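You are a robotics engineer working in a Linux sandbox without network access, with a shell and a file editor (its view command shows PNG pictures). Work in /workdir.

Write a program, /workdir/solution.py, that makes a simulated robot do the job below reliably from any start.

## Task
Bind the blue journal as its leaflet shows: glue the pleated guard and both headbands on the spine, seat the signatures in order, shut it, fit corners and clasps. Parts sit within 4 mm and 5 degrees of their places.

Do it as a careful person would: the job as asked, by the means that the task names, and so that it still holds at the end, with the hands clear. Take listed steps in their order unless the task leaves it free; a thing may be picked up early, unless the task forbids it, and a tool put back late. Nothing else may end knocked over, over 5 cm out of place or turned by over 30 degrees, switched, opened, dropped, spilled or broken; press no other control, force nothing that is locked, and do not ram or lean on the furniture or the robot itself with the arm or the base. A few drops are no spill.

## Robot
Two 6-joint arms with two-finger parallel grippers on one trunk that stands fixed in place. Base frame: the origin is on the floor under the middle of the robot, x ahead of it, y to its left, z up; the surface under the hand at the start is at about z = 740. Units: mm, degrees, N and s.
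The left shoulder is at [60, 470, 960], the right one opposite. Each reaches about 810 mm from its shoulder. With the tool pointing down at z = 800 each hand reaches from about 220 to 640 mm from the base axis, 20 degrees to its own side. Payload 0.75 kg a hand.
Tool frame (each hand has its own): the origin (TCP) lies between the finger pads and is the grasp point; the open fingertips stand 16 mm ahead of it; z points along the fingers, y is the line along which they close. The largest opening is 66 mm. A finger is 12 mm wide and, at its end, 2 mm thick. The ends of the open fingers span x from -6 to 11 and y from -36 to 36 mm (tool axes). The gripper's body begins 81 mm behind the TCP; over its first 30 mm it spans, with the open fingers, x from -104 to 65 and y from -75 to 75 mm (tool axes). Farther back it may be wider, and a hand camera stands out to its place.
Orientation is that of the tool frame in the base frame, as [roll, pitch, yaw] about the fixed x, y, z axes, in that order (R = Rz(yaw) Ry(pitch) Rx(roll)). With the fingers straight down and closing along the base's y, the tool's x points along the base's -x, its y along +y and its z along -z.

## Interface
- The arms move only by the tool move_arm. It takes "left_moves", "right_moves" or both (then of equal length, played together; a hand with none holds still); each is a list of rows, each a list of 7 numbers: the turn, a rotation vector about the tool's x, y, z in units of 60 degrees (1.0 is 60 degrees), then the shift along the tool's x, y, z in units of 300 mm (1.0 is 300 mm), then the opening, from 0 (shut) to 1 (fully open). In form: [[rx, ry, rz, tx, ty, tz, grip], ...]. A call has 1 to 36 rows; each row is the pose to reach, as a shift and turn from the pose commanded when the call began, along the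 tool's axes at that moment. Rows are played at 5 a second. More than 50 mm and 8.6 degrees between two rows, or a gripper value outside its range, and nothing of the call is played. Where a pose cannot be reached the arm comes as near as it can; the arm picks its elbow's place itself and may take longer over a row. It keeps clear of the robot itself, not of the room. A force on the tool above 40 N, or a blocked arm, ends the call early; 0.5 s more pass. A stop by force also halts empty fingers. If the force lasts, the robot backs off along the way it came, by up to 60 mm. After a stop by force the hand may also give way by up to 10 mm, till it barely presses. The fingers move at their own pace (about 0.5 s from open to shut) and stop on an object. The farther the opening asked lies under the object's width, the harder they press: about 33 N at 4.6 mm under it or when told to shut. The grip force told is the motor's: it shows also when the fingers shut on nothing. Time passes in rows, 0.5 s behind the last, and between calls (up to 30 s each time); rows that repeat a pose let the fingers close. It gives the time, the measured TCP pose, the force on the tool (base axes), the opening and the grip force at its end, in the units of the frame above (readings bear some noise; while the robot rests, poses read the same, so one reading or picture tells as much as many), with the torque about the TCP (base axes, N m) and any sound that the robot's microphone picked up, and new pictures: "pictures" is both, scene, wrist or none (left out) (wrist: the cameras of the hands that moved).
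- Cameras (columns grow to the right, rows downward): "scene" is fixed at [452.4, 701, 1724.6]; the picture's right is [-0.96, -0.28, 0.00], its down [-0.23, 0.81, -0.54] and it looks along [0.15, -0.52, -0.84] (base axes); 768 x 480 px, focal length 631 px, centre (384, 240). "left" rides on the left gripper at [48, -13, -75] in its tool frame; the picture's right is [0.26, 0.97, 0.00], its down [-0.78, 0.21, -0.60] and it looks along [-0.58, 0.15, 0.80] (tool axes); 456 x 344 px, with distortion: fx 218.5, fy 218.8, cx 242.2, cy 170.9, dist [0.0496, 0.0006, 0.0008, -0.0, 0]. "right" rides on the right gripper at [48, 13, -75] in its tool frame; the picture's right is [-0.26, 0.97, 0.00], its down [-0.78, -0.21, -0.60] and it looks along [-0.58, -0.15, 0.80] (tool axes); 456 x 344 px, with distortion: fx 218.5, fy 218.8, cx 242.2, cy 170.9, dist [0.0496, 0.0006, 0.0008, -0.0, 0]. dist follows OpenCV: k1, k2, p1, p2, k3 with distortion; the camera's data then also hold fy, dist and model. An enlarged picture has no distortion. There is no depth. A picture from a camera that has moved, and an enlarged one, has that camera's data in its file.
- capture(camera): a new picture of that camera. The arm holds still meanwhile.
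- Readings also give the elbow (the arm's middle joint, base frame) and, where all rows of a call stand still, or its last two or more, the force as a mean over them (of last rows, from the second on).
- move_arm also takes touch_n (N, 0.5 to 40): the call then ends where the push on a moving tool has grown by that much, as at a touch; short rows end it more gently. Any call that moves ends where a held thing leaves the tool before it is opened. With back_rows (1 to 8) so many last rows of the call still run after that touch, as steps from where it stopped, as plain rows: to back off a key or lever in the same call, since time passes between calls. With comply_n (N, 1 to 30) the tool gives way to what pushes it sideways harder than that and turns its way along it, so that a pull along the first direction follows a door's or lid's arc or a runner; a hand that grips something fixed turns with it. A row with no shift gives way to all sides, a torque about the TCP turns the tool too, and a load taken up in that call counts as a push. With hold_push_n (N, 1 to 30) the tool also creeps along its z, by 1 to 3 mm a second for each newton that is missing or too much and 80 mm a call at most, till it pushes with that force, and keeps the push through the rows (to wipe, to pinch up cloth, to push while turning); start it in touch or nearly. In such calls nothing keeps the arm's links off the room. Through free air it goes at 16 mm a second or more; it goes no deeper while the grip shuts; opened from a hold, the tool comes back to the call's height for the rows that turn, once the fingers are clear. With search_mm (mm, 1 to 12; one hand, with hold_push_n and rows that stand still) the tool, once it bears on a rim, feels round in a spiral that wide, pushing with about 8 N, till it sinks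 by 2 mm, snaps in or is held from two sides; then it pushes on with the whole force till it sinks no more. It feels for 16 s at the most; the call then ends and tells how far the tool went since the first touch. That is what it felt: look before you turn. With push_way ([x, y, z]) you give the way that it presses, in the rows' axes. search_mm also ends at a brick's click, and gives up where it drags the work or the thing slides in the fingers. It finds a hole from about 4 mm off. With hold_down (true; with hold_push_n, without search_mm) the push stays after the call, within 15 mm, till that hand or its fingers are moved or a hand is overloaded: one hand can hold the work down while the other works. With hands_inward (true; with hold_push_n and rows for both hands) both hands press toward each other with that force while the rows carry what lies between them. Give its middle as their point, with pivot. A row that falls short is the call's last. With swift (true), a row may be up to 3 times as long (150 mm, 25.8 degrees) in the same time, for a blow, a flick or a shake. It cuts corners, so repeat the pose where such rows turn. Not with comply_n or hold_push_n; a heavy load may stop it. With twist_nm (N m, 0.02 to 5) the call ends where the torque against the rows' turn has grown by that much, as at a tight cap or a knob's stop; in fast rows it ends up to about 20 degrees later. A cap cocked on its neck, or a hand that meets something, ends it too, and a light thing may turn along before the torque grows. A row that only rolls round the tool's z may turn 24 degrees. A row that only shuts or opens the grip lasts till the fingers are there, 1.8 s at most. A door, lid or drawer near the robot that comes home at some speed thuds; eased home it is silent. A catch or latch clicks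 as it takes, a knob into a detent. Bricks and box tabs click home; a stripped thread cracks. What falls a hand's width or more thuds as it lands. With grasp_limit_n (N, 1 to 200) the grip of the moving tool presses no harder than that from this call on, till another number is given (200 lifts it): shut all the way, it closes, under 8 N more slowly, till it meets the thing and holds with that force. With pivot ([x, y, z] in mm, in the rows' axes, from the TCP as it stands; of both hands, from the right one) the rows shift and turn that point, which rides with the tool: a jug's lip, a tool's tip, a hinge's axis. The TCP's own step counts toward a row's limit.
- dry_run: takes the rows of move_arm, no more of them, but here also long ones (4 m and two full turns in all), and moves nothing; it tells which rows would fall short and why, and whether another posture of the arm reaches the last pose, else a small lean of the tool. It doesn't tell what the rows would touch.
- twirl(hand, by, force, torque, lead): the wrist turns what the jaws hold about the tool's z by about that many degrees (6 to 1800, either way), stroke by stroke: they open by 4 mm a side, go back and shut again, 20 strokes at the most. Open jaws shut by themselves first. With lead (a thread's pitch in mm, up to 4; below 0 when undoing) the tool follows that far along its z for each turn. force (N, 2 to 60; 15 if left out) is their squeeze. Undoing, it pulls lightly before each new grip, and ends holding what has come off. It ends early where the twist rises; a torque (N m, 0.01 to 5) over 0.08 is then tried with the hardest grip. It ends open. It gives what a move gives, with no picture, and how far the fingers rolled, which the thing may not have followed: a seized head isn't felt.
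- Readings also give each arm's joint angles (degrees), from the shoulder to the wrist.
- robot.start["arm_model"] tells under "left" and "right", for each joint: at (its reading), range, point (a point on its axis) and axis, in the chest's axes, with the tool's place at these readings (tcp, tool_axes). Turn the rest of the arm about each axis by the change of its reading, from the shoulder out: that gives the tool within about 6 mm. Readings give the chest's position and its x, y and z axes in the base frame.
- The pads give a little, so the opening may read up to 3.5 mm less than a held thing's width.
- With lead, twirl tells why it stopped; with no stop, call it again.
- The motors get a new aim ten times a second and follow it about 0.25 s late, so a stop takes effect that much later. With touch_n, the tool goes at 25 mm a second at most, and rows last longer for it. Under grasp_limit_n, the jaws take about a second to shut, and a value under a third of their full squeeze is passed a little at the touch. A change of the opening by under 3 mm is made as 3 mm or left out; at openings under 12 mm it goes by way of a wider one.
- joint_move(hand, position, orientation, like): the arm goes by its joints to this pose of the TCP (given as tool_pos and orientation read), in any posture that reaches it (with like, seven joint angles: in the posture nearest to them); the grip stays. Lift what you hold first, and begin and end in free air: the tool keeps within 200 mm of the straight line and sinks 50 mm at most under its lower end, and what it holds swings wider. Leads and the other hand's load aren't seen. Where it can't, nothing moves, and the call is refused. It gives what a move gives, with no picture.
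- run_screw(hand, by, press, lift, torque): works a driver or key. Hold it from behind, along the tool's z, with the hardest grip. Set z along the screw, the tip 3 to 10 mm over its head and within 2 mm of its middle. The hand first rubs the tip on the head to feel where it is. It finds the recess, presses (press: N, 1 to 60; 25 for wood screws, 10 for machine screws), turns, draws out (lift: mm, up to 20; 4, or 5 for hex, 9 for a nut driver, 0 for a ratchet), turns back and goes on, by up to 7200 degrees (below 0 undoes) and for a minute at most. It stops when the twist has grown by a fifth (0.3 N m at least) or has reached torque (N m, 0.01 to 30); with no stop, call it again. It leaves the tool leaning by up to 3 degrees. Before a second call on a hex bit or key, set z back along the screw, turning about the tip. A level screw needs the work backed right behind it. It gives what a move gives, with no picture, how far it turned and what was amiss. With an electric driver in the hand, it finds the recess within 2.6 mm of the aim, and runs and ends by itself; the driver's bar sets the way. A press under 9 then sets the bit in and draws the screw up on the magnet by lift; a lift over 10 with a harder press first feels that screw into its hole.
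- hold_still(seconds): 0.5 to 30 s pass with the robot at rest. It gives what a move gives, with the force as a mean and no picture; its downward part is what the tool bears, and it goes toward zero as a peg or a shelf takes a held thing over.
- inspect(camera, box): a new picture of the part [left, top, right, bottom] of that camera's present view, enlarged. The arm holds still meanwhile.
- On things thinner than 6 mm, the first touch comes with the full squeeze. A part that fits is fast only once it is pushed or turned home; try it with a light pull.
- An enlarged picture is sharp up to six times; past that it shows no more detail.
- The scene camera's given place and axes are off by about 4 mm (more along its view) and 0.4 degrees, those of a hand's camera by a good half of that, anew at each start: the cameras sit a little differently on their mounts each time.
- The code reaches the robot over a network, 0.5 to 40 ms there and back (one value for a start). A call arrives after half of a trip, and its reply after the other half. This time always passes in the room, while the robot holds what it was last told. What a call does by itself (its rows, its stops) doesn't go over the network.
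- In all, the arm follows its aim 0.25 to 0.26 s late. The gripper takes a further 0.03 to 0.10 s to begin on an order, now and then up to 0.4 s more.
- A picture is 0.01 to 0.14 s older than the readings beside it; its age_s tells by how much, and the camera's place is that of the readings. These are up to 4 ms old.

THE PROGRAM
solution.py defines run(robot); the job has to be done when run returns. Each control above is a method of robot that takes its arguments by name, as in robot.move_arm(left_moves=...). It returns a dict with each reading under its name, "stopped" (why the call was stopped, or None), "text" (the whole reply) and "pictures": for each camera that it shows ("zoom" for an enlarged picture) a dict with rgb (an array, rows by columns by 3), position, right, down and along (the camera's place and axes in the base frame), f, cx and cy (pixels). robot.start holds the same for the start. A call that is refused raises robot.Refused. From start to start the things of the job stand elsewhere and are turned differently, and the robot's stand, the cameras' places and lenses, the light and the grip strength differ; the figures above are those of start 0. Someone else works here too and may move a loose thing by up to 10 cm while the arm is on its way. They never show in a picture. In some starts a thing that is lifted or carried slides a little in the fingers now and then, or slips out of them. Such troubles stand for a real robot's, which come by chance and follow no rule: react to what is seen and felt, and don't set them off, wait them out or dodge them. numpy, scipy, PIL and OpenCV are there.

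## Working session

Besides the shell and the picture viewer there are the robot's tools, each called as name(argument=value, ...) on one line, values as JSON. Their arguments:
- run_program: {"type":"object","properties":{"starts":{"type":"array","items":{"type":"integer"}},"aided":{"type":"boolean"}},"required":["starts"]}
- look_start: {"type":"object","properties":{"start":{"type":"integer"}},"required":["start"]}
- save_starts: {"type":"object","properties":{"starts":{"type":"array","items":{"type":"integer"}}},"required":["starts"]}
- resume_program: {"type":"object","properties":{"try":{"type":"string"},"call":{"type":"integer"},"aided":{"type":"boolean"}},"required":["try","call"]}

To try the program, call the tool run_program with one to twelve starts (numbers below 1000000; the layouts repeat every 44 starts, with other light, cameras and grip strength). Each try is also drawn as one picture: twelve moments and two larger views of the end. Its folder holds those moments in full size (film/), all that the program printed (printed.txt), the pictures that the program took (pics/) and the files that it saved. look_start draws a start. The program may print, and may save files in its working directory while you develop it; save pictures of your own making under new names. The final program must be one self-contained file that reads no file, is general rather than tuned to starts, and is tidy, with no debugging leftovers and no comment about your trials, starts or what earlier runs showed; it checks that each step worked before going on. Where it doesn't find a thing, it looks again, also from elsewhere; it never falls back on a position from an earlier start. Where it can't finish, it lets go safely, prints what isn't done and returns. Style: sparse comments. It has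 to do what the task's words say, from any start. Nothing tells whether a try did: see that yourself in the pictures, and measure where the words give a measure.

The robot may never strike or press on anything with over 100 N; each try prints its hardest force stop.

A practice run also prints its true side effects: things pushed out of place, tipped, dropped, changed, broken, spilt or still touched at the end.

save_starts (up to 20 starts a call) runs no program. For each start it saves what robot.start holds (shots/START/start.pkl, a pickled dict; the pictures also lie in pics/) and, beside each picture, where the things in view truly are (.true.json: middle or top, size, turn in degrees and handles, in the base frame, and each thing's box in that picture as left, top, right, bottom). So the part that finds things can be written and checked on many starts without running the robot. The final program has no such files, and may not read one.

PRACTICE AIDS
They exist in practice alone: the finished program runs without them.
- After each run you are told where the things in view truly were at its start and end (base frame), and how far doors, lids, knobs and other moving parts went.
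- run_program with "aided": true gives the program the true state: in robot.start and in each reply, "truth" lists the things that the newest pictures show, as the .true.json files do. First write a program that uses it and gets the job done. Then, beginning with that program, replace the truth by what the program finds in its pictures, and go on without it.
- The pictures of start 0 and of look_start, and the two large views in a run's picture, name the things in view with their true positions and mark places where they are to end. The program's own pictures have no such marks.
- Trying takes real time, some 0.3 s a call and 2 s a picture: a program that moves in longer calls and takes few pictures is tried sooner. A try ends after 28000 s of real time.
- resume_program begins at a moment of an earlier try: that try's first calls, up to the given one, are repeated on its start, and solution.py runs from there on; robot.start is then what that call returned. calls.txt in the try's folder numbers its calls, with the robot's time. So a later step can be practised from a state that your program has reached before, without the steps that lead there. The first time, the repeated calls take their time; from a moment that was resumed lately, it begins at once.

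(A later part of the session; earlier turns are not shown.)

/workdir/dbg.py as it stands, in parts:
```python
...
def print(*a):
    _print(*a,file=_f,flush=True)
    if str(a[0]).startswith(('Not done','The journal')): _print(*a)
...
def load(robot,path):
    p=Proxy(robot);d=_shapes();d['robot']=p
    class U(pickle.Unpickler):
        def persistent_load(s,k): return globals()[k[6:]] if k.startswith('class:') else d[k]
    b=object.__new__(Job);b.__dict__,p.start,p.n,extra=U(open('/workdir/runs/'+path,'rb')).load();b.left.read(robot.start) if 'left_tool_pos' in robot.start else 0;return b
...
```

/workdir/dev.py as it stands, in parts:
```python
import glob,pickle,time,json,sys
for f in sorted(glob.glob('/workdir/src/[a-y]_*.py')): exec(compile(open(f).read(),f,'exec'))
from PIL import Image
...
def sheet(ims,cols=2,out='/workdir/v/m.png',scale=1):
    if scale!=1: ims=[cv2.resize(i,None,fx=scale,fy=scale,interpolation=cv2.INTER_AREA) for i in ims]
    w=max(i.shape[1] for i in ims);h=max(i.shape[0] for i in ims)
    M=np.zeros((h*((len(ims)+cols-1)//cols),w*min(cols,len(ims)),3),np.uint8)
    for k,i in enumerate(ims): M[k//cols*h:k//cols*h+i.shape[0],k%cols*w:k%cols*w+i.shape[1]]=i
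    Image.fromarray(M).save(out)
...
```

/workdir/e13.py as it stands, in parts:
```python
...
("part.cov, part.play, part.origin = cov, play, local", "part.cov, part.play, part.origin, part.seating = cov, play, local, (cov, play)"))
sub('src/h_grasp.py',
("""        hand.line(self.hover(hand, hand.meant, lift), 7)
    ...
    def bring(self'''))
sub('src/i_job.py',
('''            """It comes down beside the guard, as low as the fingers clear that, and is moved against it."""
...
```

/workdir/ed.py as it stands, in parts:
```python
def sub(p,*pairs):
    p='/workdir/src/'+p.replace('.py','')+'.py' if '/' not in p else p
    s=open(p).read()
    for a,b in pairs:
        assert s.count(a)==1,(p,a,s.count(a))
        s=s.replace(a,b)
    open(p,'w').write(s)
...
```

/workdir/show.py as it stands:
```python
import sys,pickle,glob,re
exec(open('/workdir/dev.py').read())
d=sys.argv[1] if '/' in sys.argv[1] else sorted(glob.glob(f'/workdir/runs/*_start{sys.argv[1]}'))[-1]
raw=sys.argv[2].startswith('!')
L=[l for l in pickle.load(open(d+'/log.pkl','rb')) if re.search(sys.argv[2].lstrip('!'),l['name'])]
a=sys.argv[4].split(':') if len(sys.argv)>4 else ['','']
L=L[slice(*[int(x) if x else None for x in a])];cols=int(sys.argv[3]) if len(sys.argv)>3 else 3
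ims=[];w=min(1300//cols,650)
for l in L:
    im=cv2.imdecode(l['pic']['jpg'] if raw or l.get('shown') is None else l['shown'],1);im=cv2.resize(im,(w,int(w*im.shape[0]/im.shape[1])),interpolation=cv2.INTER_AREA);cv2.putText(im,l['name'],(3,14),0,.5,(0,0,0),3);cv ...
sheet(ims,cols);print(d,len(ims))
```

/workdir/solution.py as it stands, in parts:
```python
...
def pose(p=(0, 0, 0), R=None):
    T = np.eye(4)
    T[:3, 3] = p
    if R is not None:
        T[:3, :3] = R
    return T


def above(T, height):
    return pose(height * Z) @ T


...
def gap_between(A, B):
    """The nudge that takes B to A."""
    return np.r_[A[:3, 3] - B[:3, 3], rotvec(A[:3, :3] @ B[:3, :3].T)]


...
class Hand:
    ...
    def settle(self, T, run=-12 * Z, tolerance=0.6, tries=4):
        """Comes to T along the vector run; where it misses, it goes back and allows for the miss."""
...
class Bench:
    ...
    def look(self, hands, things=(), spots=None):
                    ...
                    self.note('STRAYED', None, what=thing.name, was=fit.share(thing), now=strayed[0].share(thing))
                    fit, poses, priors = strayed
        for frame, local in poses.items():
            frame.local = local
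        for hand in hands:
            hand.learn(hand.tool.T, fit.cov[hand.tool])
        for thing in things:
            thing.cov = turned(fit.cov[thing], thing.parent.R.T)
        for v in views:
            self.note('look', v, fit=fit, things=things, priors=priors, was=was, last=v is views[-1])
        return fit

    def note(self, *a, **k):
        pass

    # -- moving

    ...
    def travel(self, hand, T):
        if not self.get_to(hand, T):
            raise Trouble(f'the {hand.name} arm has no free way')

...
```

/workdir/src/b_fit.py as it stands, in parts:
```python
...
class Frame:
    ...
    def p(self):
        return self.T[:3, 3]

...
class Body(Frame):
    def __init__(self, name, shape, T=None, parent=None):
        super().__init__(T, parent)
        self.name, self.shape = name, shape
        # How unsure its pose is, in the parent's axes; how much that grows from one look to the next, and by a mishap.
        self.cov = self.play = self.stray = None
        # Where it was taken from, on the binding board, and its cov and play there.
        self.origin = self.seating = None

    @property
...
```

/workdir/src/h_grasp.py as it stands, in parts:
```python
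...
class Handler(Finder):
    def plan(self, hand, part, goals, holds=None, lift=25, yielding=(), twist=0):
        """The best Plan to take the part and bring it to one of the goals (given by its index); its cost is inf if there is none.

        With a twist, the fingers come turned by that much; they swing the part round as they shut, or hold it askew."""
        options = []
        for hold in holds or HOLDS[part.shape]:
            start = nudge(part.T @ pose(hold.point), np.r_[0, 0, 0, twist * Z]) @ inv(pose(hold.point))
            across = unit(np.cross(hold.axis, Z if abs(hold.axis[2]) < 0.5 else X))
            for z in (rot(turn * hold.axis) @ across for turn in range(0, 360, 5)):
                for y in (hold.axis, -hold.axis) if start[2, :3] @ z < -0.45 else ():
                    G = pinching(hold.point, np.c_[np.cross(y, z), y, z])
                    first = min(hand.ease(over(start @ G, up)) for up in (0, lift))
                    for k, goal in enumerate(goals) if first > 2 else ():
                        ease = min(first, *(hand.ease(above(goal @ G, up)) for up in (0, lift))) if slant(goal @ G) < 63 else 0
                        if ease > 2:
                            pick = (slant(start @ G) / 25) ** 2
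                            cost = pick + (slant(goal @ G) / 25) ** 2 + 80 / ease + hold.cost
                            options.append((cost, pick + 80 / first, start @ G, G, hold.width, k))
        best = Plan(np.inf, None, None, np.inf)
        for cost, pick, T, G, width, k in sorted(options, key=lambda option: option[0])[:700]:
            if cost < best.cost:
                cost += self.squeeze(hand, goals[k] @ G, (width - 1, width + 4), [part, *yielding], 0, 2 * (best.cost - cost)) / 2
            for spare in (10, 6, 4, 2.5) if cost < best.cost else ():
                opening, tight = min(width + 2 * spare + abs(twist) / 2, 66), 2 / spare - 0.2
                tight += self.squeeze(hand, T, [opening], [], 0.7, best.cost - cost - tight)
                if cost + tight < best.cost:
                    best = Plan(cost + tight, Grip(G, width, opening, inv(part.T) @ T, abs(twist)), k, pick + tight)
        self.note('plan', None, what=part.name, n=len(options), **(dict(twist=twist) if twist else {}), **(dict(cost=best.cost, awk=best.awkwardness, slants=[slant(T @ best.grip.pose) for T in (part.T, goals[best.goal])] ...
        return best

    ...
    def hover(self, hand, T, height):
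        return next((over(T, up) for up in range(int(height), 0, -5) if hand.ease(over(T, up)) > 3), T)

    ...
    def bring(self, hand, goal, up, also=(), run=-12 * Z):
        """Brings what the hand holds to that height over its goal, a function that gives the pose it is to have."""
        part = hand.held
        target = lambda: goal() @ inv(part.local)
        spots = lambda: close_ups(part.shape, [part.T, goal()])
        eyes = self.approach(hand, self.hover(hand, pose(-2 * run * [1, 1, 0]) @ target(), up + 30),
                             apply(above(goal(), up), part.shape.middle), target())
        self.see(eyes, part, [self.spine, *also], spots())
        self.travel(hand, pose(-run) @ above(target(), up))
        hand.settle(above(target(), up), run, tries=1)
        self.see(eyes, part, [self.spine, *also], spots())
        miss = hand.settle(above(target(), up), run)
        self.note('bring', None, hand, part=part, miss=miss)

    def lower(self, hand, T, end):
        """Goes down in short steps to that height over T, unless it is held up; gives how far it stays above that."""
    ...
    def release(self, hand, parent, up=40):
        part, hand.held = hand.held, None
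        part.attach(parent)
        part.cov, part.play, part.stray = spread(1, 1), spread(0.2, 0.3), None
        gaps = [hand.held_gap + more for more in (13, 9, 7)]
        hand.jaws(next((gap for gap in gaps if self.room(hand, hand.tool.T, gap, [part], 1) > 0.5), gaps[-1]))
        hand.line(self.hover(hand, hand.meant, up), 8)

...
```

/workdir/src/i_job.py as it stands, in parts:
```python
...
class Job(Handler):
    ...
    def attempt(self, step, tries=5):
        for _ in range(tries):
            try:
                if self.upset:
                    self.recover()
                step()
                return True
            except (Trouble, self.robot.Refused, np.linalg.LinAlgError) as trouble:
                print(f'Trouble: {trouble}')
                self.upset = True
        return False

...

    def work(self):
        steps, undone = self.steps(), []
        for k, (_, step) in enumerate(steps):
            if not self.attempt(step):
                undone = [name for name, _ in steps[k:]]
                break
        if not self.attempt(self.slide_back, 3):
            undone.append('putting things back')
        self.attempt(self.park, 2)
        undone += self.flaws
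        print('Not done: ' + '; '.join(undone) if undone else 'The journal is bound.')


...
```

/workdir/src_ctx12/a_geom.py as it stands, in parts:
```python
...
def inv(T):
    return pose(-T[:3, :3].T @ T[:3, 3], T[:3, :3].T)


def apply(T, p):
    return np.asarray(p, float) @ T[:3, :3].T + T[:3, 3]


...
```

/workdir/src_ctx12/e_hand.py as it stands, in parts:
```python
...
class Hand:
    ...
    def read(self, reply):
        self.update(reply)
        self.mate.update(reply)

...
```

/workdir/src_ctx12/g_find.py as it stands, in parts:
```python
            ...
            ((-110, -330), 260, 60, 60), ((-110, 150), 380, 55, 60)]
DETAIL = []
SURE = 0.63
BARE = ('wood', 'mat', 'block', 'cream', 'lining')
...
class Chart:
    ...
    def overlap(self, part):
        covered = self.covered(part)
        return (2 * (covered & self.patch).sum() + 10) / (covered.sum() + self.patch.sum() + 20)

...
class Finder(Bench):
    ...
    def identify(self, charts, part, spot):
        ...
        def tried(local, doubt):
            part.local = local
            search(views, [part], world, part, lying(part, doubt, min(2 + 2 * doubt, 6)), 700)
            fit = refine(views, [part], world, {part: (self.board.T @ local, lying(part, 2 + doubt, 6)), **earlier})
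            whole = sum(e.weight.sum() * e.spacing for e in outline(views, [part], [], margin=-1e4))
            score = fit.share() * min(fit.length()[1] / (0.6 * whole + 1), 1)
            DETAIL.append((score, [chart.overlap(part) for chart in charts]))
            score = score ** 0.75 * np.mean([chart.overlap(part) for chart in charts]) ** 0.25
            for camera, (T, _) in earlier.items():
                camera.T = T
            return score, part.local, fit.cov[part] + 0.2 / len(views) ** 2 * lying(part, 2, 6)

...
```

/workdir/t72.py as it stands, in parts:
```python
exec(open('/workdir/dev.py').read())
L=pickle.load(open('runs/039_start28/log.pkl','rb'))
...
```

```bash
cd /workdir && grep -H 'CASE MOVED' runs/0{47,5}*/log.txt | cut -c6-140 | head -20; grep -h 'Trouble' runs/05[2-7]*/log.txt | sed -E 's/(red|yellow|green|blue|purple) //' | sort | uniq -c | sort -rn
```

```text
053_start114/log.txt:  >> CASE MOVED 497 move_arm [374.0, 31.0, 774.0] [367.0, 32.0, 774.0]
053_start94/log.txt:  >> CASE MOVED 1286 move_arm [365.0, 28.0, 774.0] [362.0, 37.0, 776.0]
053_start94/log.txt:  >> CASE MOVED 1287 move_arm [362.0, 37.0, 776.0] [374.0, 35.0, 790.0]
053_start94/log.txt:  >> CASE MOVED 1289 move_arm [375.0, 35.0, 790.0] [375.0, 31.0, 774.0]
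     10 Trouble: the corner did not go on
      5 Trouble: the signature slipped from the fingers
      4 Trouble: a clasp is not to be found
      3 Trouble: the signature does not sit right
      2 Trouble: the corner does not sit right
      1 Trouble: the pleated guard has to be taken in another way
      1 Trouble: the headband is not where it was
      1 Trouble: the corner has to be taken in another way
      1 Trouble: the clasp slipped from the fingers
      1 Trouble: the binding board is not where it was
      1 Trouble: something has been moved
```

```bash
cd /workdir && grep -H 'GONE' runs/05[2-7]*/log.txt | cut -c6-160 | head; ./lg 137 '==|Trouble|GONE|take|lead|second|  at ' 150 '^== 1 ' '^== 3 ' | head -36
```

```text
053_start113/log.txt:  GONE share=0.13 n=112.50 what=headband est=[353.9 -374.8 755.9][0.0 -0.0] true=[351.0 -371.0 756.0]y-146T0
053_start114/log.txt:  GONE share=0.06 n=567.93 what=guard est=[465.7 -73.6 757.7][-0.0 0.0] true=[477.0 -70.0 757.0]y-88T0
053_start88/log.txt:  GONE share=0.14 n=115.50 what=headband est=[335.6 -309.9 755.9][-0.0 -0.0] true=[337.0 -311.0 756.0]y173T0
054_start100/log.txt:  GONE share=0.03 n=241.24 what=guard est=[388.2 -179.9 757.6][-0.0 0.0] true=[389.0 -181.0 757.0]y-88T0
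054_start101/log.txt:  GONE share=0.19 n=469.95 what=guard est=[389.0 -178.7 757.6][0.0 0.0] true=[392.0 -184.0 757.0]y-88T0
054_start111/log.txt:  GONE share=0.23 n=172.50 what=headband est=[415.9 -442.4 755.9][0.0 -0.0] true=[412.0 -446.0 756.0]y99T0
054_start113/log.txt:  GONE share=0.21 n=165.00 what=headband est=[355.3 -374.5 755.9][-0.0 -0.0] true=[353.0 -371.0 756.0]y-145T0
054_start88/log.txt:  GONE share=0.23 n=100.50 what=headband est=[406.5 -259.1 755.9][-0.0 -0.0] true=[406.0 -263.0 756.0]y-120T0
057_start137/log.txt:  GONE share=0.13 n=127.50 what=headband est=[572.7 -193.2 755.8][0.0 0.0] true=[571.0 -193.0 756.0]y67T0
057_start143/log.txt:  GONE share=0.16 n=162.00 what=headband est=[443.4 -160.8 781.9][-0.0 0.0] true=[439.0 -156.0 782.0]y180T0
== 1 tidying the parts call 19 clock 13 cpu 3
  lead 3 0.72 [124.2 -307.0] headband [119.3 -308.9 -18.1] y67 T0
  lead 4 0.70 [-7.3 -340.7] headband [-7.7 -340.8 -18.1] y6 T0
  lead 5 0.73 [-92.1 -203.5] clasp [-95.4 -200.7 -14.2] y94 T0
  second 7 0.73 [119.3 -308.9] headband [119.3 -308.7 -18.1] y67 T0
  lead 9 0.52 [-158.1 10.1] pleated guard [-158.3 63.0 -16.4] y179 T0
  lead 10 0.75 [-144.0 -200.6] clasp [-145.0 -199.7 -14.2] y85 T0
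  second 12 0.66 [-158.3 63.0] pleated guard [-161.3 63.0 -15.8] y179 T29
  GONE share=0.13 n=127.50 what=headband est=[572.7 -193.2 755.8][0 0] true=[571.0 -193.0 756.0]y67T0
Trouble: the pleated guard has to be taken in another way
  lead 18 0.69 [123.1 -307.0] headband [120.1 -310.0 -18.1] y67 T0
  second 20 0.71 [120.1 -310.0] headband [119.2 -308.4 -18.1] y68 T0
  lead 22 0.45 [-157.5 5.1] pleated guard [-156.8 62.8 -16.4] y178 T0
  second 24 0.59 [-156.8 62.8] pleated guard [-157.5 62.8 -16.4] y177 T0
  take end=[-0.2 -0.1 -0.1 0 0.3 -0.1] gap=36.50 what=guard est=[296.8 178.0 757.8][-0.1 0.1] true=[296.0 178.0 758.0]y-2T0
== 2 laying out guard and headbands call 115 clock 222 cpu 95
  lead 40 0.71 [125.0 -307.7] headband [119.3 -308.8 -18.1] y68 T0
  second 42 0.74 [119.3 -308.8] headband [119.4 -307.9 -18.1] y67 T0
  take end=[-0.4 1.0 0 0.2 0.1 -0.2] gap=34.90 what=headband est=[359.6 -338.4 755.9][0 0] true=[358.0 -339.0 756.0]y7T0
== 3 the pleated guard call 195 clock 355 cpu 134
```

```bash
cd /workdir && grep -B5 -A9 'headband is not where' runs/057_start137/log.txt | cut -c1-170; grep -B4 -A6 'something has been' runs/057_start152/log.txt | cut -c1-170
```

```text
  look154 0.72 | tool [0.3 -0.5 -0.4 0.0 0.1 0.1] | glue bottle 0.66 [0.6 -0.9 0.0 0.0 -0.0 -1.2]
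  plan what=headband n=684.00 cost=8.44 awk=2.01 slants=[20.0 20.0] at=[4.0 0.0 15.0] open=56.00
  plan what=headband n=609.00 cost=8.44 awk=2.26 slants=[20.0 20.0] at=[4.0 0.0 15.0] open=56.00
  look156 0.35 | tool [-0.3 0.7 0.5 -0.0 -0.0 -0.0] | headband 0.00 [0.0 -0.0 -0.0 0.0 -0.0 -0.0]
  at see:1520 < reach_for:1554 < take:1533 < fetch:1922 < fit:1980 < fit_band:2051
Trouble: the headband is not where it was
  find what=binding board share=0.79 p=[366.9 0.4 774.0] yaw=-0.02
  find what=case share=0.84 p=[366.3 1.5 774.2] yaw=-0.03
== 4 a headband call 510 clock 719 cpu 174
  look158 0.8 | tool [-0.3 -0.7 0.5 0.0 0.0 -0.0]
  lead 159 0.73 [22.0 -188.9] headband [32.3 -191.3 -22.0] y18 T90
  plan what=headband n=605.00 cost=8.45 awk=2.28 slants=[20.0 20.0] at=[4.0 0.0 15.0] open=56.00
  plan what=headband n=210.00
  look161 0.73 | tool [-0.1 -1.1 -0.1 0.1 -0.1 0.0] | headband 0.73 [-0.3 -0.4 0.0 -0.0 -0.0 -0.2]
  look163 0.73 | tool [0.1 -0.1 -0.4 0.0 0.1 0.0] | headband 0.72 [-0.0 -0.2 0.0 -0.0 -0.0 0.1]
  STRAYED what=headband was=0.34 now=0.52
  look36 0.55 | tool [4.1 -2.5 1.2 -0.3 0.6 1.1] | headband 0.52 [-2.1 0.1 -1.0 -1.0 7.2 -1.1]
  GONE share=0.08 n=521.26 what=guard est=[407.2 -179.4 757.6][-0.0 0.0] true=[414.0 -185.0 757.0]y-88T0
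  at set_down:1658 < rearrange:1719 < <genexpr>:1872 < ready:1872 < lay_out:1897
Trouble: something has been moved
  find what=binding board share=0.77 p=[383.2 -0.3 774.0] yaw=0.14
  find what=case share=0.81 p=[381.1 1.5 774.0] yaw=-1.29
== 2 laying out guard and headbands call 151 clock 222 cpu 38
  look38 0.77 | tool [0.3 -2.1 -1.7 -0.2 -0.5 -0.1]
  lead 39 0.78 [12.7 -184.3] pleated guard [26.8 -189.6 -16.4] y92 T0
  loc 40 right 0.56 3098 [2.5 -3.6 1.2 0.4 -0.3 -1.0]
```

```bash
cd /workdir && ./lg 137 'take|lower|headband 0|opened|==' 175 '^== 2 ' '^== 3 '; python3 show.py 137 '^(4[5-9]|5[0-4]|156|157):' 4
```

```text
== 2 laying out guard and headbands call 115 clock 222 cpu 95
  opened [-0.4 0.5 0.1 0.1 0.2 0.1]
  opened [0 -0.4 0.1 -0.1 0 -0.1]
  look44 0.71 | tool [0.1 0.3 -0.3 -0.1 0 0.3] | headband 0.62 [1.0 0.7 0 0 0 0.2]
  look46 0.78 | tool [0.2 -0.1 -0.7 -0.1 0 0] | headband 0.69 [0.1 0 0 0 0 0]
  take end=[-0.4 1.0 0 0.2 0.1 -0.2] gap=34.90 what=headband est=[359.6 -338.4 755.9][0 0] true=[358.0 -339.0 756.0]y7T0
  look48 0.78 | tool [-0.6 0.1 -0.9 0 -0.1 0.2] | headband 0.83 [0.3 0 -0.4 0 0 0]
  lower miss=[-0.4 -2.2 0.4 -0.3 -0.1 -0.2] what=headband est=[456.0 -210.8 756.3][-0.3 -0.1] true=[454.0 -211.0 756.0]y30T0
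  opened [0 0.2 -3.4 0 0 -0.1]
  look50 0.71 | tool [0 -0.3 -0.5 0 -0.1 0] | headband 0.67 [-0.3 -2.3 0 0 0 -0.2]
== 3 the pleated guard call 195 clock 355 cpu 134
/workdir/runs/057_start137 12
```

View /workdir/v/m.png

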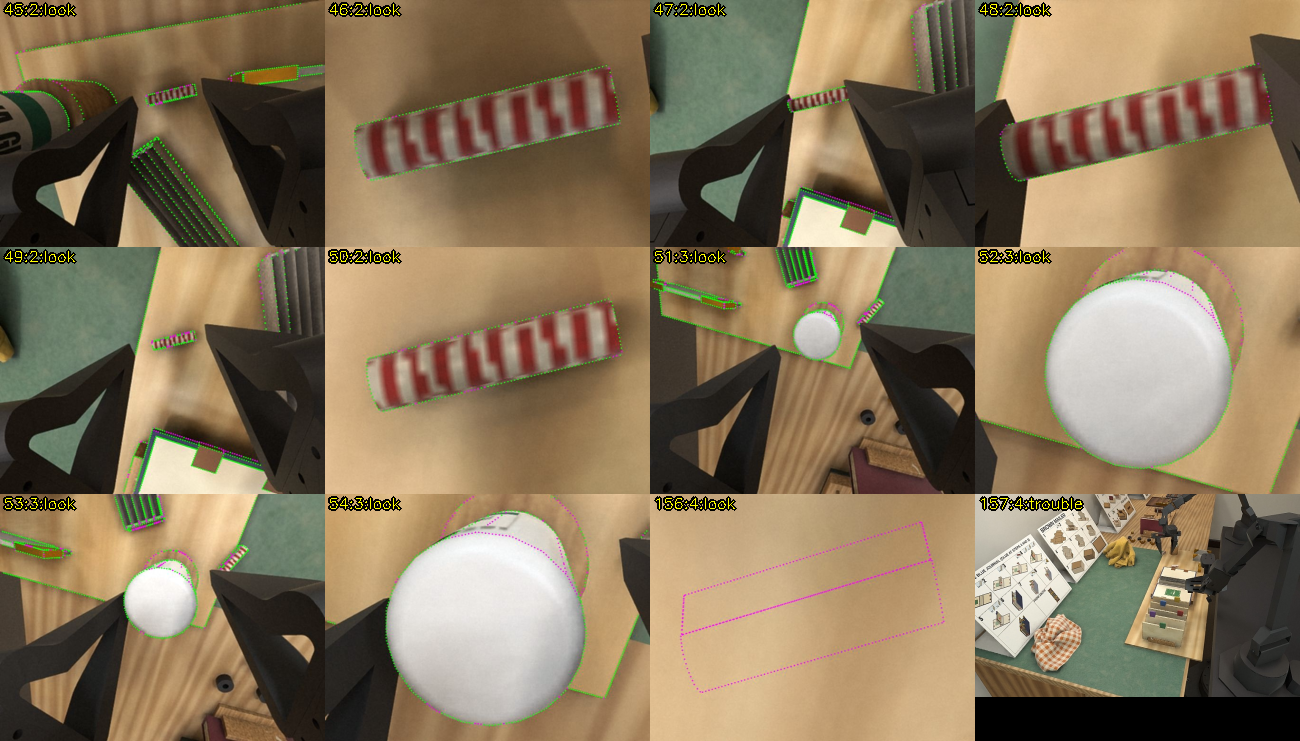

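```bash
cd /workdir && cat > t77.py <<'E'
import pickle,sys
exec(open('/workdir/dev.py').read())
L=pickle.load(open('runs/057_start137/log.pkl','rb'));P=np.array([456,-213,756.]);ims=[]
for l in L[50:157]:
    im=cv2.imdecode(l['pic']['jpg'],1);v=apply(inv(l['cam']),P);p=l['pic']
    if v[2]<30: continue
    u=np.array([p['cx'],p['cy']])+p['f']*v[:2]/v[2];r=p['f']*70/v[2]
    if 10<u[0]<im.shape[1]-10 and 10<u[1]<im.shape[0]-10 and r<im.shape[0]/2:
        c=cv2.resize(cv2.getRectSubPix(im,(int(2*r),int(2*r)),tuple(u)),(130,130));cv2.putText(c,l['name'][:5],(2,12),0,.45,(255,255,0),1);ims.append(c)
sheet(ims,10);print(len(ims))
E
python3 t77.py; ./lg 137 'take|letgo|glue|>>' 110 '^== 3 ' 'Trouble' | grep -v look
```

```text
39
  plan what=glue bottle n=4098 cost=2.74 awk=1.41 slants=[15.0 15.0] at=[0 0 70.0] open=54
  take end=[1.1 -1.2 1.6 -0.2 -0.2 -0.2] gap=32.40 what=bottle est=[431.2 -333.5 812.5][-0.1 -0.2] true=[429.0
  glue bead=[41.6 41.8 50.4 56.5 57.6] bare=[4.2 4.4 4.4]
  glue bead=[44.5 52.1 53.2 55.9 56.8] bare=[3.7 4.1 5.3]
  take end=[-0.4 0.9 1.0 0.3 0 0.1] gap=36.80 what=guard est=[355.6 -228.9 757.6][0 0] true=[354.0 -230.0 758.
  letgo miss=[-0.1 0.1 5.1 0.1 -0.2 0] age=123 what=guard est=[366.4 1.4 788.8][0.1 -0.2] true=[365.0 1.0 789.
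  plan what=glue bottle n=1386 cost=5.94 awk=4.22 slants=[40.0 27.6] at=[0 0 70.0] open=54
  take end=[0.9 0.2 1.9 -0.1 0 -0.2] gap=32.90 what=bottle est=[431.7 -334.1 812.8][0 0] true=[429.0 -335.0 81
  glue bead=[45.3 70.1] bare=[4.6 4.9 5.3]
  glue bead=[32.6 76.4] bare=[4.1 5.0 5.3]
  at see:1520 < reach_for:1554 < take:1533 < fetch:1922 < fit:1980 < fit_band:2051
```

View /workdir/v/m.png

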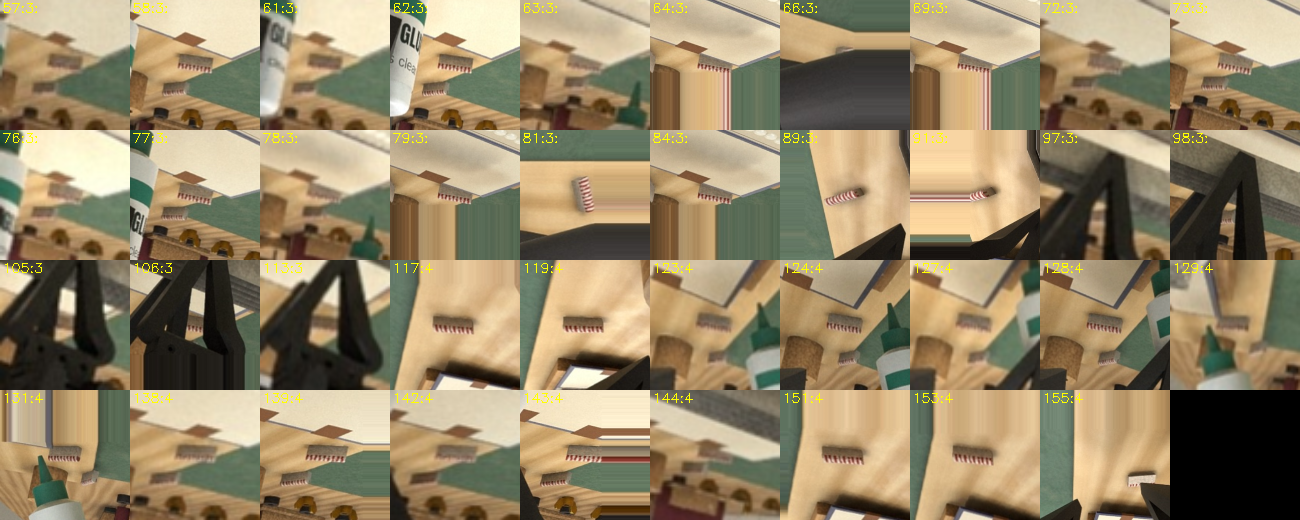

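```bash
cd /workdir && cat > e14.py <<'E'
from ed import *
sub('src/i_job.py',
("except (Trouble, self.robot.Refused, np.linalg.LinAlgError) as trouble:", "except (Trouble, self.robot.Refused, ValueError, LookupError) as trouble:"),
("""    def work(self):""", '''    def let_go(self):
        """The last resort: what a hand still holds is lowered where it was taken."""
        for hand in self.hands:
            if hand.held:
                T = self.board.T @ hand.held.taken
                self.travel(hand, self.hover(hand, T, 40))
                self.lower(hand, T, 0)
                self.release(hand, self.board)

    def work(self):'''),
("""            undone.append('putting things back')
""", """            undone.append('putting things back')
            self.upset = False
            self.attempt(self.let_go, 2)
"""))
sub('src/b_fit.py',
("""        # Where it was taken from, on the binding board, and its cov and play there.
        self.origin = self.seating = None
""","""        # Where it was taken from, on the binding board; its cov and play there, and the hand's pose.
        self.origin = self.seating = self.taken = None
"""))
sub('src/g_find.py',("DETAIL = []\n",""),("            DETAIL.append((score, [chart.overlap(part) for chart in charts]))\n",""))
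sub('src/h_grasp.py',("""        miss = hand.settle(above(target(), up), run)
        self.note('bring', None, hand, part=part, miss=miss)""","""        hand.settle(above(target(), up), run)
        self.note('bring', None, hand, part=part, miss=gap_between(above(target(), up), hand.tool.T))"""))
E
python3 e14.py; cat > final.py <<'E'
"""src/*.py without the logging hooks -> solution.py"""
import ast,glob,re,collections
s=''.join(open(f).read() for f in sorted(glob.glob('/workdir/src/[a-y]_*.py')))
s=s.replace("    def note(self, *a, **k):\n        pass\n\n","").replace("        for v in views:\n            self.note('look'","        self.note('look'")
s=''.join(l for l in s.splitlines(True) if not l.lstrip().startswith('self.note('))
assert 'note' not in s
open('/workdir/solution.py','w').write(s)
t=ast.parse(s);used=collections.Counter()
for n in ast.walk(t):
    if isinstance(n,ast.Name) and isinstance(n.ctx,ast.Load): used[n.id]+=1
    if isinstance(n,ast.Attribute) and isinstance(n.ctx,ast.Load): used[n.attr]+=1
for n in ast.walk(t):
    if isinstance(n,(ast.FunctionDef,ast.ClassDef)) and not used[n.name] and n.name[:2]!='__' and n.name!='run': print('unused def',n.name)
    if isinstance(n,ast.Attribute) and isinstance(n.ctx,ast.Store) and not used[n.attr]: print('unused attr',n.attr,n.lineno)
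    if isinstance(n,ast.alias) and not used[n.asname or n.name]: print('unused import',n.name)
    if isinstance(n,ast.FunctionDef):
        loads={m.id for m in ast.walk(n) if isinstance(m,ast.Name) and isinstance(m.ctx,ast.Load)}
        for v in {m.id for m in ast.walk(n) if isinstance(m,ast.Name) and isinstance(m.ctx,ast.Store)}|{a.arg for a in n.args.args}:
            if v not in loads and v not in('_','self'): print('unused local',v,'in',n.name)
for n in t.body:
    if isinstance(n,ast.Assign):
        for m in ast.walk(n.targets[0]):
            if isinstance(m,ast.Name) and not used[m.id]: print('unused global',m.id)
print(len(s.splitlines()),'lines, longest',max(map(len,s.splitlines())))
E
python3 final.py
```

```text
unused def on_plane
2253 lines, longest 148
```

```bash
cd /workdir && cat src/b_fit.py
```

```text
# ---------------------------------------------------------------- matching models to pictures

COLOUR = dict(cream=(232, 210, 180), lining=(215, 195, 170), navy=(58, 56, 95), brown=(140, 85, 58),
              green=(70, 125, 75), wood=(205, 160, 105), block=(190, 135, 85), mat=(85, 110, 85),
              grey=(115, 105, 95), steel=(135, 125, 115), brass=(205, 150, 35), black=(28, 25, 22),
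              paper=(190, 165, 125), stripe=(200, 125, 115), cloth=(165, 145, 125), white=(225, 215, 205),
              cork=(165, 110, 65), red=(165, 45, 45), yellow=(195, 160, 45), blue=(45, 85, 150),
              purple=(90, 50, 130), ink=(120, 105, 90))
STUFF = list(COLOUR)
TONE = np.array([[1 / 3, 1 / 3, 1 / 3], [0.6, 0.6, -1.2], [1.3, -1.3, 0]], np.float32)


def tone(rgb):
    """Log brightness, yellowness and redness."""
    return np.log(np.asarray(rgb, np.float32) + 14) @ TONE.T


STUFF_TONE = tone(list(COLOUR.values()))


class Shape:
    """A union of convex solids, each given as (points, stuff[, weight of its edges])."""

    def __init__(self, solids, step=0.5):
        planes, pts, dirs, order, weight, probes = [], [], [], [], [], []
        for solid in solids:
            corners, w = np.asarray(solid[0], float), solid[2] if len(solid) > 2 else 1.0
            hull = ConvexHull(corners)
            eq = hull.equations
            planes.append(eq[np.unique(eq.round(3) + 0.0, axis=0, return_index=True)[1]])
            for i, (tri, beside) in enumerate(zip(hull.simplices, hull.neighbors)):
                for k, j in enumerate(beside):
                    if j > i and eq[i, :3] @ eq[j, :3] < 0.999:
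                        a, b = corners[np.delete(tri, k)]
                        length = np.linalg.norm(b - a)
                        probes.append(np.linspace(a, b, int(length / 2.5) + 2))
                        n = max(int(length / step), 1) if w else 0
                        pts.append(a + np.outer((np.arange(n) + 0.5) / max(n, 1), b - a))
                        dirs.append(np.tile((b - a) / max(n, 1), (n, 1)))
                        order.append(np.arange(n) - n // 2)
                        weight.append(np.full(n, w))
        most = max(map(len, planes))
        self.planes = np.array([np.vstack([p] + [p[:1]] * (most - len(p))) for p in planes], np.float32)
        self.stuff = np.array([STUFF.index(s[1]) for s in solids])
        self.corners = np.vstack([s[0] for s in solids])
        self.low, self.high = self.corners.min(0), self.corners.max(0)
        self.boxes = np.array([(np.min(s[0], 0), np.max(s[0], 0)) for s in solids])
        self.pts, self.dirs, self.order, self.weight, self.probes = map(np.concatenate, (pts, dirs, order, weight, probes))
        self.middle, self.radius = (self.low + self.high) / 2, np.linalg.norm(self.high - self.low) / 2

    def distance(self, p, most):
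        """How near the nearest of the points comes, up to most; below 0 it is inside."""
        p = p[((p > self.low - most) & (p < self.high + most)).all(1)]
        for planes, (low, high) in zip(self.planes, self.boxes) if len(p) else ():
            outside = np.maximum(low - p, p - high)
            near = outside.max(1) < most
            if near.any():
                d = (p[near] @ planes[:, :3].T + planes[:, 3]).max(1)
                most = min(most, np.where(d > 0, np.maximum(d, np.linalg.norm(outside[near].clip(0), axis=1)), d).min())
        return most

    def cast(self, eye, rays):
        """Distance, normal and stuff of the first hit of each ray."""
        depth, normal, stuff = np.full(len(rays), np.inf), np.zeros((len(rays), 3)), np.full(len(rays), -1)
        safe = np.where(np.abs(rays) < 1e-9, 1e-9, rays)
        a, b = (self.low - 0.1 - eye) / safe, (self.high + 0.1 - eye) / safe
        near = np.flatnonzero(np.maximum(a, b).min(1) > np.maximum(np.minimum(a, b).max(1), 0))
        if len(near):
            faces = self.planes.transpose(1, 0, 2)
            slope = faces[..., :3] @ rays[near].T.astype(np.float32) + np.float32(1e-12)
            t = -(faces[..., :3] @ eye + faces[..., 3]).astype(np.float32)[..., None] / slope
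            entry = np.where(slope < 0, t, -np.inf)
            first = entry.max(0)
            first[(first > np.where(slope > 0, t, np.inf).min(0)) | (first < 0)] = np.inf
            k, i = first.argmin(0), np.arange(len(near))
            depth[near], stuff[near] = first[k, i], self.stuff[k]
            normal[near] = self.planes[k, entry[:, k, i].argmax(0), :3]
        return depth, normal, stuff


class Frame:
    """Something with a pose: its own, or one relative to a parent."""

    def __init__(self, T=None, parent=None):
        self.parent, self.local = parent, np.eye(4)
        if T is not None:
            self.T = T

    @property
    def T(self):
        return self.local if self.parent is None else self.parent.T @ self.local

    @T.setter
    def T(self, T):
        self.local = T if self.parent is None else inv(self.parent.T) @ T

    @property
    def p(self):
        return self.T[:3, 3]

    @property
    def R(self):
        return self.T[:3, :3]

    def attach(self, parent):
        T = self.T
        self.parent = parent
        self.T = T

    def rides(self, other):
        return self is other or (self.parent is not None and self.parent.rides(other))


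class Body(Frame):
    def __init__(self, name, shape, T=None, parent=None):
        super().__init__(T, parent)
        self.name, self.shape = name, shape
        # How unsure its pose is, in the parent's axes; how much that grows from one look to the next, and by a mishap.
        self.cov = self.play = self.stray = None
        # Where it was taken from, on the binding board; its cov and play there, and the hand's pose.
        self.origin = self.seating = self.taken = None

    @property
    def corners(self):
        return apply(self.T, self.shape.corners)

    @property
    def middle(self):
        return apply(self.T, self.shape.middle)


def clearance(these, those, most=25.0):
    """The least distance between two lists of (shape, pose), up to most."""
    for a, A in these:
        back = inv(A)
        for b, B in those:
            D = back @ B
            centre = apply(D, b.middle)
            if np.linalg.norm(np.maximum(a.low - centre, centre - a.high).clip(0)) < b.radius + most:
                most = b.distance(apply(inv(D), a.probes), most)
                most = a.distance(apply(D, b.probes), most) if b is not TABLE else most
            if most < -1:
                return most
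    return most


class View:
    """A picture without distortion, taken from a camera frame."""

    def __init__(self, picture, camera):
        self.camera, self.f = camera, picture['f']
        self.centre = np.array([picture['cx'], picture['cy']]) - 0.5
        self.rgb = np.ascontiguousarray(picture['rgb'])
        self.size = np.array(self.rgb.shape[1::-1])
        self.smooth = cv2.GaussianBlur(self.rgb.astype(np.float32), (0, 0), 0.8)
        self.maps, self.blinds = {}, []

    def project(self, p):
        v = apply(inv(self.camera.T), p)
        return self.centre + self.f * v[..., :2] / np.maximum(v[..., 2:], 1e-3), v[..., 2]

    def rays(self, uv):
        xy = (np.asarray(uv, float) - self.centre) / self.f
        return unit(np.concatenate([xy, np.ones_like(xy[..., :1])], -1)) @ self.camera.R.T

    def on_plane(self, uv, z):
        d = self.rays(uv)
        return self.camera.p + d * (z - self.camera.p[2]) / d[..., 2:]

    def inside(self, uv, margin=0):
        return ((uv >= margin) & (uv <= self.size - 1 - margin)).all(-1)

    def sample(self, uv):
        uv = uv.astype(np.float32)
        return cv2.remap(self.smooth, uv[..., 0], uv[..., 1], cv2.INTER_LINEAR, borderMode=cv2.BORDER_REPLICATE)

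    def cast(self, bodies, uv):
        rays, n = self.rays(uv), len(uv)
        depth, normal, stuff, owner = np.full(n, np.inf), np.zeros((n, 3)), np.full(n, -1), np.full(n, -1)
        for i, body in enumerate(bodies):
            T = body.T
            d, m, s = body.shape.cast(apply(inv(T), self.camera.p), rays @ T[:3, :3])
            hit = d < depth
            depth[hit], normal[hit], stuff[hit], owner[hit] = d[hit], m[hit] @ T[:3, :3].T, s[hit], i
        return depth, normal, stuff, owner

    def motion(self, p, body, frame):
        """How the picture of a body's points moves with a nudge of the frame."""
        sign = float(body.rides(frame)) - float(self.camera.rides(frame))
        if not sign:
            return np.zeros((len(p), 2, 6))
        R = self.camera.R
        v = (p - self.camera.p) @ R
        flow = (R.T[:2] - v[:, :2, None] / v[:, 2:, None] * R[:, 2]) * (self.f / v[:, 2, None, None])
        return sign * flow @ lever(p - frame.p)

    def response(self, direction, change, blur):
        """A half-size map of how near each pixel is to an edge of that direction and change of tone."""
        if 'slope' not in self.maps:
            small = tone(cv2.resize(self.smooth, tuple(self.size // 2), interpolation=cv2.INTER_AREA))
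            self.maps['slope'] = [cv2.Scharr(small, -1, a, 1 - a, scale=1 / 16) for a in (1, 0)]
        key = (direction, change)
        if key not in self.maps:
            gx, gy = self.maps['slope']
            c, s = np.float32(np.cos(direction * np.pi / 8)), np.float32(np.sin(direction * np.pi / 8))
            self.maps[key] = edge_score(c * gx + s * gy, c * gy - s * gx, unit(np.float32(change)) * 0.9)
        if key + (blur,) not in self.maps:
            wide = cv2.dilate(self.maps[key], np.ones((2 * (blur // 2) + 1,) * 2, np.uint8))
            self.maps[key + (blur,)] = cv2.GaussianBlur(wide, (0, 0), 0.4 + blur / 2)
        return self.maps[key + (blur,)]


def edge_score(across, along, change):
    """0 to 1 for gradients of tone; change is the expected direction, as long as it is certain."""
    a2, b2 = np.einsum('...i,...i', across, across), np.einsum('...i,...i', along, along)
    a = np.sqrt(a2) + 1e-6
    sure = np.sqrt(np.einsum('...i,...i', change, change)) + 1e-6
    agree = np.clip(np.einsum('...i,...i', across, change) / (a * sure) * 1.2 + 0.25, 0, 1)
    return (a2 / (a2 + 0.015) * (a2 / (a2 + 2 * b2 + 1e-6)) * (1 - sure + sure * agree)).astype(np.float32)


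class Edges:
    """Points on the edges of a body that a view should show."""

    def __init__(self, view, body, world, most=260, margin=4):
        self.view, self.body = view, body
        shape, T = body.shape, body.T
        p = apply(T, shape.pts)
        uv, z = view.project(p)
        i = np.flatnonzero((z > 20) & view.inside(uv, margin))
        step = view.project(p[i] + shape.dirs[i] @ T[:3, :3].T)[0] - uv[i]
        length = np.linalg.norm(step, axis=1) + 1e-6
        self.spacing = max(3.0, length.sum() / (4 * most))
        keep = shape.order[i] % np.maximum(np.round(self.spacing / length), 1) == 0
        i, normal = i[keep], unit(step[keep])[:, ::-1] * [1, -1]
        far = np.linalg.norm(p[i] - view.camera.p, axis=1)
        keep = view.cast([body], uv[i])[0] > far - 0.25
        i, normal, far = i[keep], normal[keep], far[keep]
        bodies = [body] + [b for b in world if b is not body] + view.blinds
        hits = view.cast(bodies, np.vstack([uv[i] - 1.3 * normal, uv[i] + 1.3 * normal]))
        depth, faces, stuff, owner = (a.reshape((2, len(i)) + a.shape[1:]) for a in hits)
        depth = np.minimum(depth, 1e4)
        crease = np.einsum('ij,ij->i', faces[0], faces[1]) < 0.8
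        jump = np.abs(depth[0] - depth[1]) > 3 + 12 * far / view.f
        differs = stuff[0] != stuff[1]
        hidden = ((owner > 0) & (depth < far - 0.5 - 3 * far / view.f)).any(0)
        keep = (crease | jump | differs) & ~hidden & (owner == 0).any(0)
        tones = STUFF_TONE[stuff] + np.log(0.62 + 0.38 * np.maximum(faces[..., 2], -0.3))[..., None] * X
        change = np.where((stuff >= 0).all(0)[:, None], tones[1] - tones[0], 0)
        black = stuff == STUFF.index('black')
        shiny = (stuff == STUFF.index('brass')).any(0) & ~black.any(0)
        change[shiny, 0] *= 0.2
        change[black[0] ^ black[1]] = np.where(black[0], 2.0, -2.0)[black[0] ^ black[1], None] * X
        size = np.linalg.norm(change, axis=1, keepdims=True)
        keep &= ~black.all(0)
        i = i[keep]
        self.local, self.normal = shape.pts[i], normal[keep]
        self.change = (unit(change) * np.clip((size - 0.3) / 0.4, 0, np.where(shiny, 0.5, 0.95)[:, None]))[keep].astype(np.float32)
        self.weight = shape.weight[i] * np.where(differs, 1, 0.5)[keep]
        self.telling = self.weight * (0.3 + np.linalg.norm(self.change, axis=1))
        self.n, self.kinds = len(i), None

    def points(self):
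        return apply(self.body.T, self.local)

    def tally(self, u, v, blur):
        """The summed edge response of the points, for each column of their places u, v in the picture."""
        if self.kinds is None:
            turn = np.round(np.arctan2(self.normal[:, 1], self.normal[:, 0]) * 8 / np.pi).astype(int) % 16
            sure = np.linalg.norm(self.change, axis=1, keepdims=True) > 0.45
            change = (np.round(1.2 * unit(self.change)) * sure * np.where(turn < 8, 1, -1)[:, None]).astype(int)
            self.kinds = np.unique(np.c_[turn % 8, change], axis=0, return_inverse=True)
        score = 0
        for k, kind in enumerate(self.kinds[0]):
            mine = self.kinds[1].ravel() == k
            chart = self.view.response(kind[0], tuple(kind[1:]), int(np.clip(blur / 2, 1, 6)))
            x, y = (np.float32(a[mine]) / 2 - 0.25 for a in (u, v))
            score = score + self.telling[mine] @ cv2.remap(chart, x, y, cv2.INTER_NEAREST, borderValue=0.2)
        return score

    def measure(self, reach):
        """Finds the likeliest edges along each normal."""
        view, t = self.view, np.arange(-reach - 2, reach + 3)
        self.uv = view.project(self.points())[0]
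        line = self.uv[:, None] + t[:, None] * self.normal[:, None]
        side = 1.5 * (self.normal[:, ::-1] * [1, -1])[:, None]
        a, mid, b = (view.sample(line + k * side) for k in (-1, 0, 1))
        rgb = (a + mid + b) / 3
        across = (rgb[:, 2:] - rgb[:, :-2]) / (rgb[:, 1:-1] + 14) @ TONE.T
        along = ((b - a) / (rgb + 14))[:, 1:-1] @ TONE.T / 1.5
        score = edge_score(1.6 * across, 1.6 * along, self.change[:, None]) * view.inside(line[:, 1:-1], 1)
        level = cv2.blur(rgb, (7, 1))[:, 1:-1]
        steep = np.linalg.norm((rgb[:, 2:] - rgb[:, :-2]) / (level.mean(-1, keepdims=True) + 200) @ TONE.T, axis=-1)
        lo, top, hi = steep[:, :-2], steep[:, 1:-1], steep[:, 2:]
        score = np.where((top >= lo) & (top > hi), score[:, 1:-1], 0)
        place = t[2:-2] + np.clip(0.5 * (hi - lo) / np.maximum(2 * top - lo - hi, 1e-9), -0.5, 0.5)
        best = np.argsort(-score, 1)[:, :6]
        self.place, self.score = np.take_along_axis(place, best, 1), np.take_along_axis(score, best, 1)

    def match(self, width):
        """Offsets to the measured edges and how far each is to be trusted."""
        moved = np.einsum('ij,ij->i', self.view.project(self.points())[0] - self.uv, self.normal)
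        off = self.place - moved[:, None]
        w = self.score ** 2 * np.exp(-0.5 * (off / width) ** 2)
        total = w.sum(1)
        return (w * off).sum(1) / (total + 1e-9), total / (total + 0.08)


def outline(views, bodies, world, most=260, margin=4):
    found = (Edges(v, b, world, most, margin) for v in views for b in bodies)
    return [e for e in found if e.n > 2]


def search(views, bodies, world, frame, cov, tries=1500, rounds=4):
    """Moves the frame, within cov, to where the edges of the bodies lie on edges in the views."""
    rng = np.random.default_rng(0)
    parts = [(e, e.view.project(e.points())[0], e.view.motion(e.points(), e.body, frame)) for e in outline(views, bodies, world, 130)]
    parts = [(e, np.float32(uv[..., None]), np.float32(J)) for e, uv, J in parts if J.any()]
    if not parts:
        return 0.0
    total = sum(e.telling.sum() for e, _, _ in parts)
    precision = np.linalg.inv(cov + 1e-9 * np.eye(6))
    root = np.linalg.cholesky(cov + 1e-9 * np.eye(6))
    seeds = np.zeros((1, 6))
    for k in range(rounds):
        scale = 0.42 ** k
        d = seeds[rng.integers(len(seeds), size=tries)] + scale * rng.normal(size=(tries, 6)) @ root.T
        d[:len(seeds)] = seeds
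        score = -0.004 * np.einsum('ij,jk,ik->i', d, precision, d)
        for e, uv, J in parts:
            at = uv + (J.reshape(-1, 6) @ np.float32(d.T)).reshape(-1, 2, tries)
            score += e.tally(at[:, 0], at[:, 1], 0.22 * scale * np.sqrt(((J @ root) ** 2).sum((1, 2)).mean())) / total
        seeds = d[np.argsort(-score)[:30 if k == 0 else 10]]
    frame.T = nudge(frame.T, seeds[0])
    return score.max()


def scan(view, bodies, world, frame, radius, step, yaws):
    """Tries the frame at each place of a level grid and each turn; gives (score, pose) of the best place for each turn."""
    start, found = frame.T, []
    grid = np.array([(x, y, 0) for x, y in product(np.arange(-radius, radius + 1, step), repeat=2) if np.hypot(x, y) <= radius])
    shifts = np.float32(grid @ view.camera.R)
    blur = 0.8 * step * view.f / np.linalg.norm(frame.p - view.camera.p)
    for yaw in yaws:
        frame.T = nudge(start, np.r_[0, 0, 0, yaw * Z])
        score, total = np.zeros(len(grid)), 1e-6
        for e in outline([view], bodies, world, 110):
            v = np.float32(apply(inv(view.camera.T), e.points()))[:, None] + shifts
            u, w = (view.centre[k] + view.f * v[..., k] / np.maximum(v[..., 2], 1) for k in (0, 1))
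            score += e.tally(u, w, blur)
            total += e.telling.sum()
        found.append((score.max() / total, pose(grid[score.argmax()]) @ frame.T))
    frame.T = start
    return sorted(found, key=lambda option: -option[0])


def refine(views, bodies, world, priors, widths=(4, 2, 1.2), noise=0.7):
    """Fits the frames in priors {frame: (pose, covariance)}; gives their covariances and the edges found."""
    frames = list(priors)
    means = [T if f.parent is None else inv(f.parent.T) @ T for f, (T, _) in priors.items()]
    base = np.zeros((6 * len(frames),) * 2)
    for k, f in enumerate(frames):
        base[6 * k:6 * k + 6, 6 * k:6 * k + 6] = np.linalg.inv(priors[f][1] + 1e-8 * np.eye(6))
    info, edges = base, []
    for stage, width in enumerate(widths):
        if stage != 1 or width > 2.5:
            edges = outline(views, bodies, world)
            for e in edges:
                e.measure(int(2.5 * width + 3))
        for _ in range(4):
            pull = [gap_between(T if f.parent is None else f.parent.T @ T, f.T) for f, T in zip(frames, means)]
            info, push = base.copy(), base @ np.concatenate(pull)
            for e in edges:
                off, trust = e.match(width)
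                p = e.points()
                J = np.hstack([np.einsum('ij,ijk->ik', e.normal, e.view.motion(p, e.body, f)) for f in frames])
                w = trust * e.weight * min(e.spacing / 25, 1) / max(noise, width / 2) ** 2
                info += J.T @ (J * w[:, None])
                push += J.T @ (w * off)
            step = np.linalg.solve(info, push).reshape(-1, 6)
            for f, d in zip(frames, step):
                f.T = nudge(f.T, d)
    cov = np.linalg.inv(info)
    return Fit({f: cov[6 * k:6 * k + 6, 6 * k:6 * k + 6] for k, f in enumerate(frames)}, views, edges)


class Fit:
    def __init__(self, cov, views, edges):
        self.cov, self.views, self.edges = cov, views, edges
        self.lengths = np.array([(e.weight @ e.match(1.0)[1] * e.spacing, e.weight.sum() * e.spacing) for e in edges]).reshape(-1, 2)

    def length(self, thing=None):
        """Pixels of edge that were found and that were expected, of a thing with all that rides on it, or of everything."""
        return self.lengths[[thing is None or e.body.rides(thing) for e in self.edges]].sum(0)

    def share(self, thing=None):
        found, expected = self.length(thing)
        return found / (expected + 1e-9)
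```

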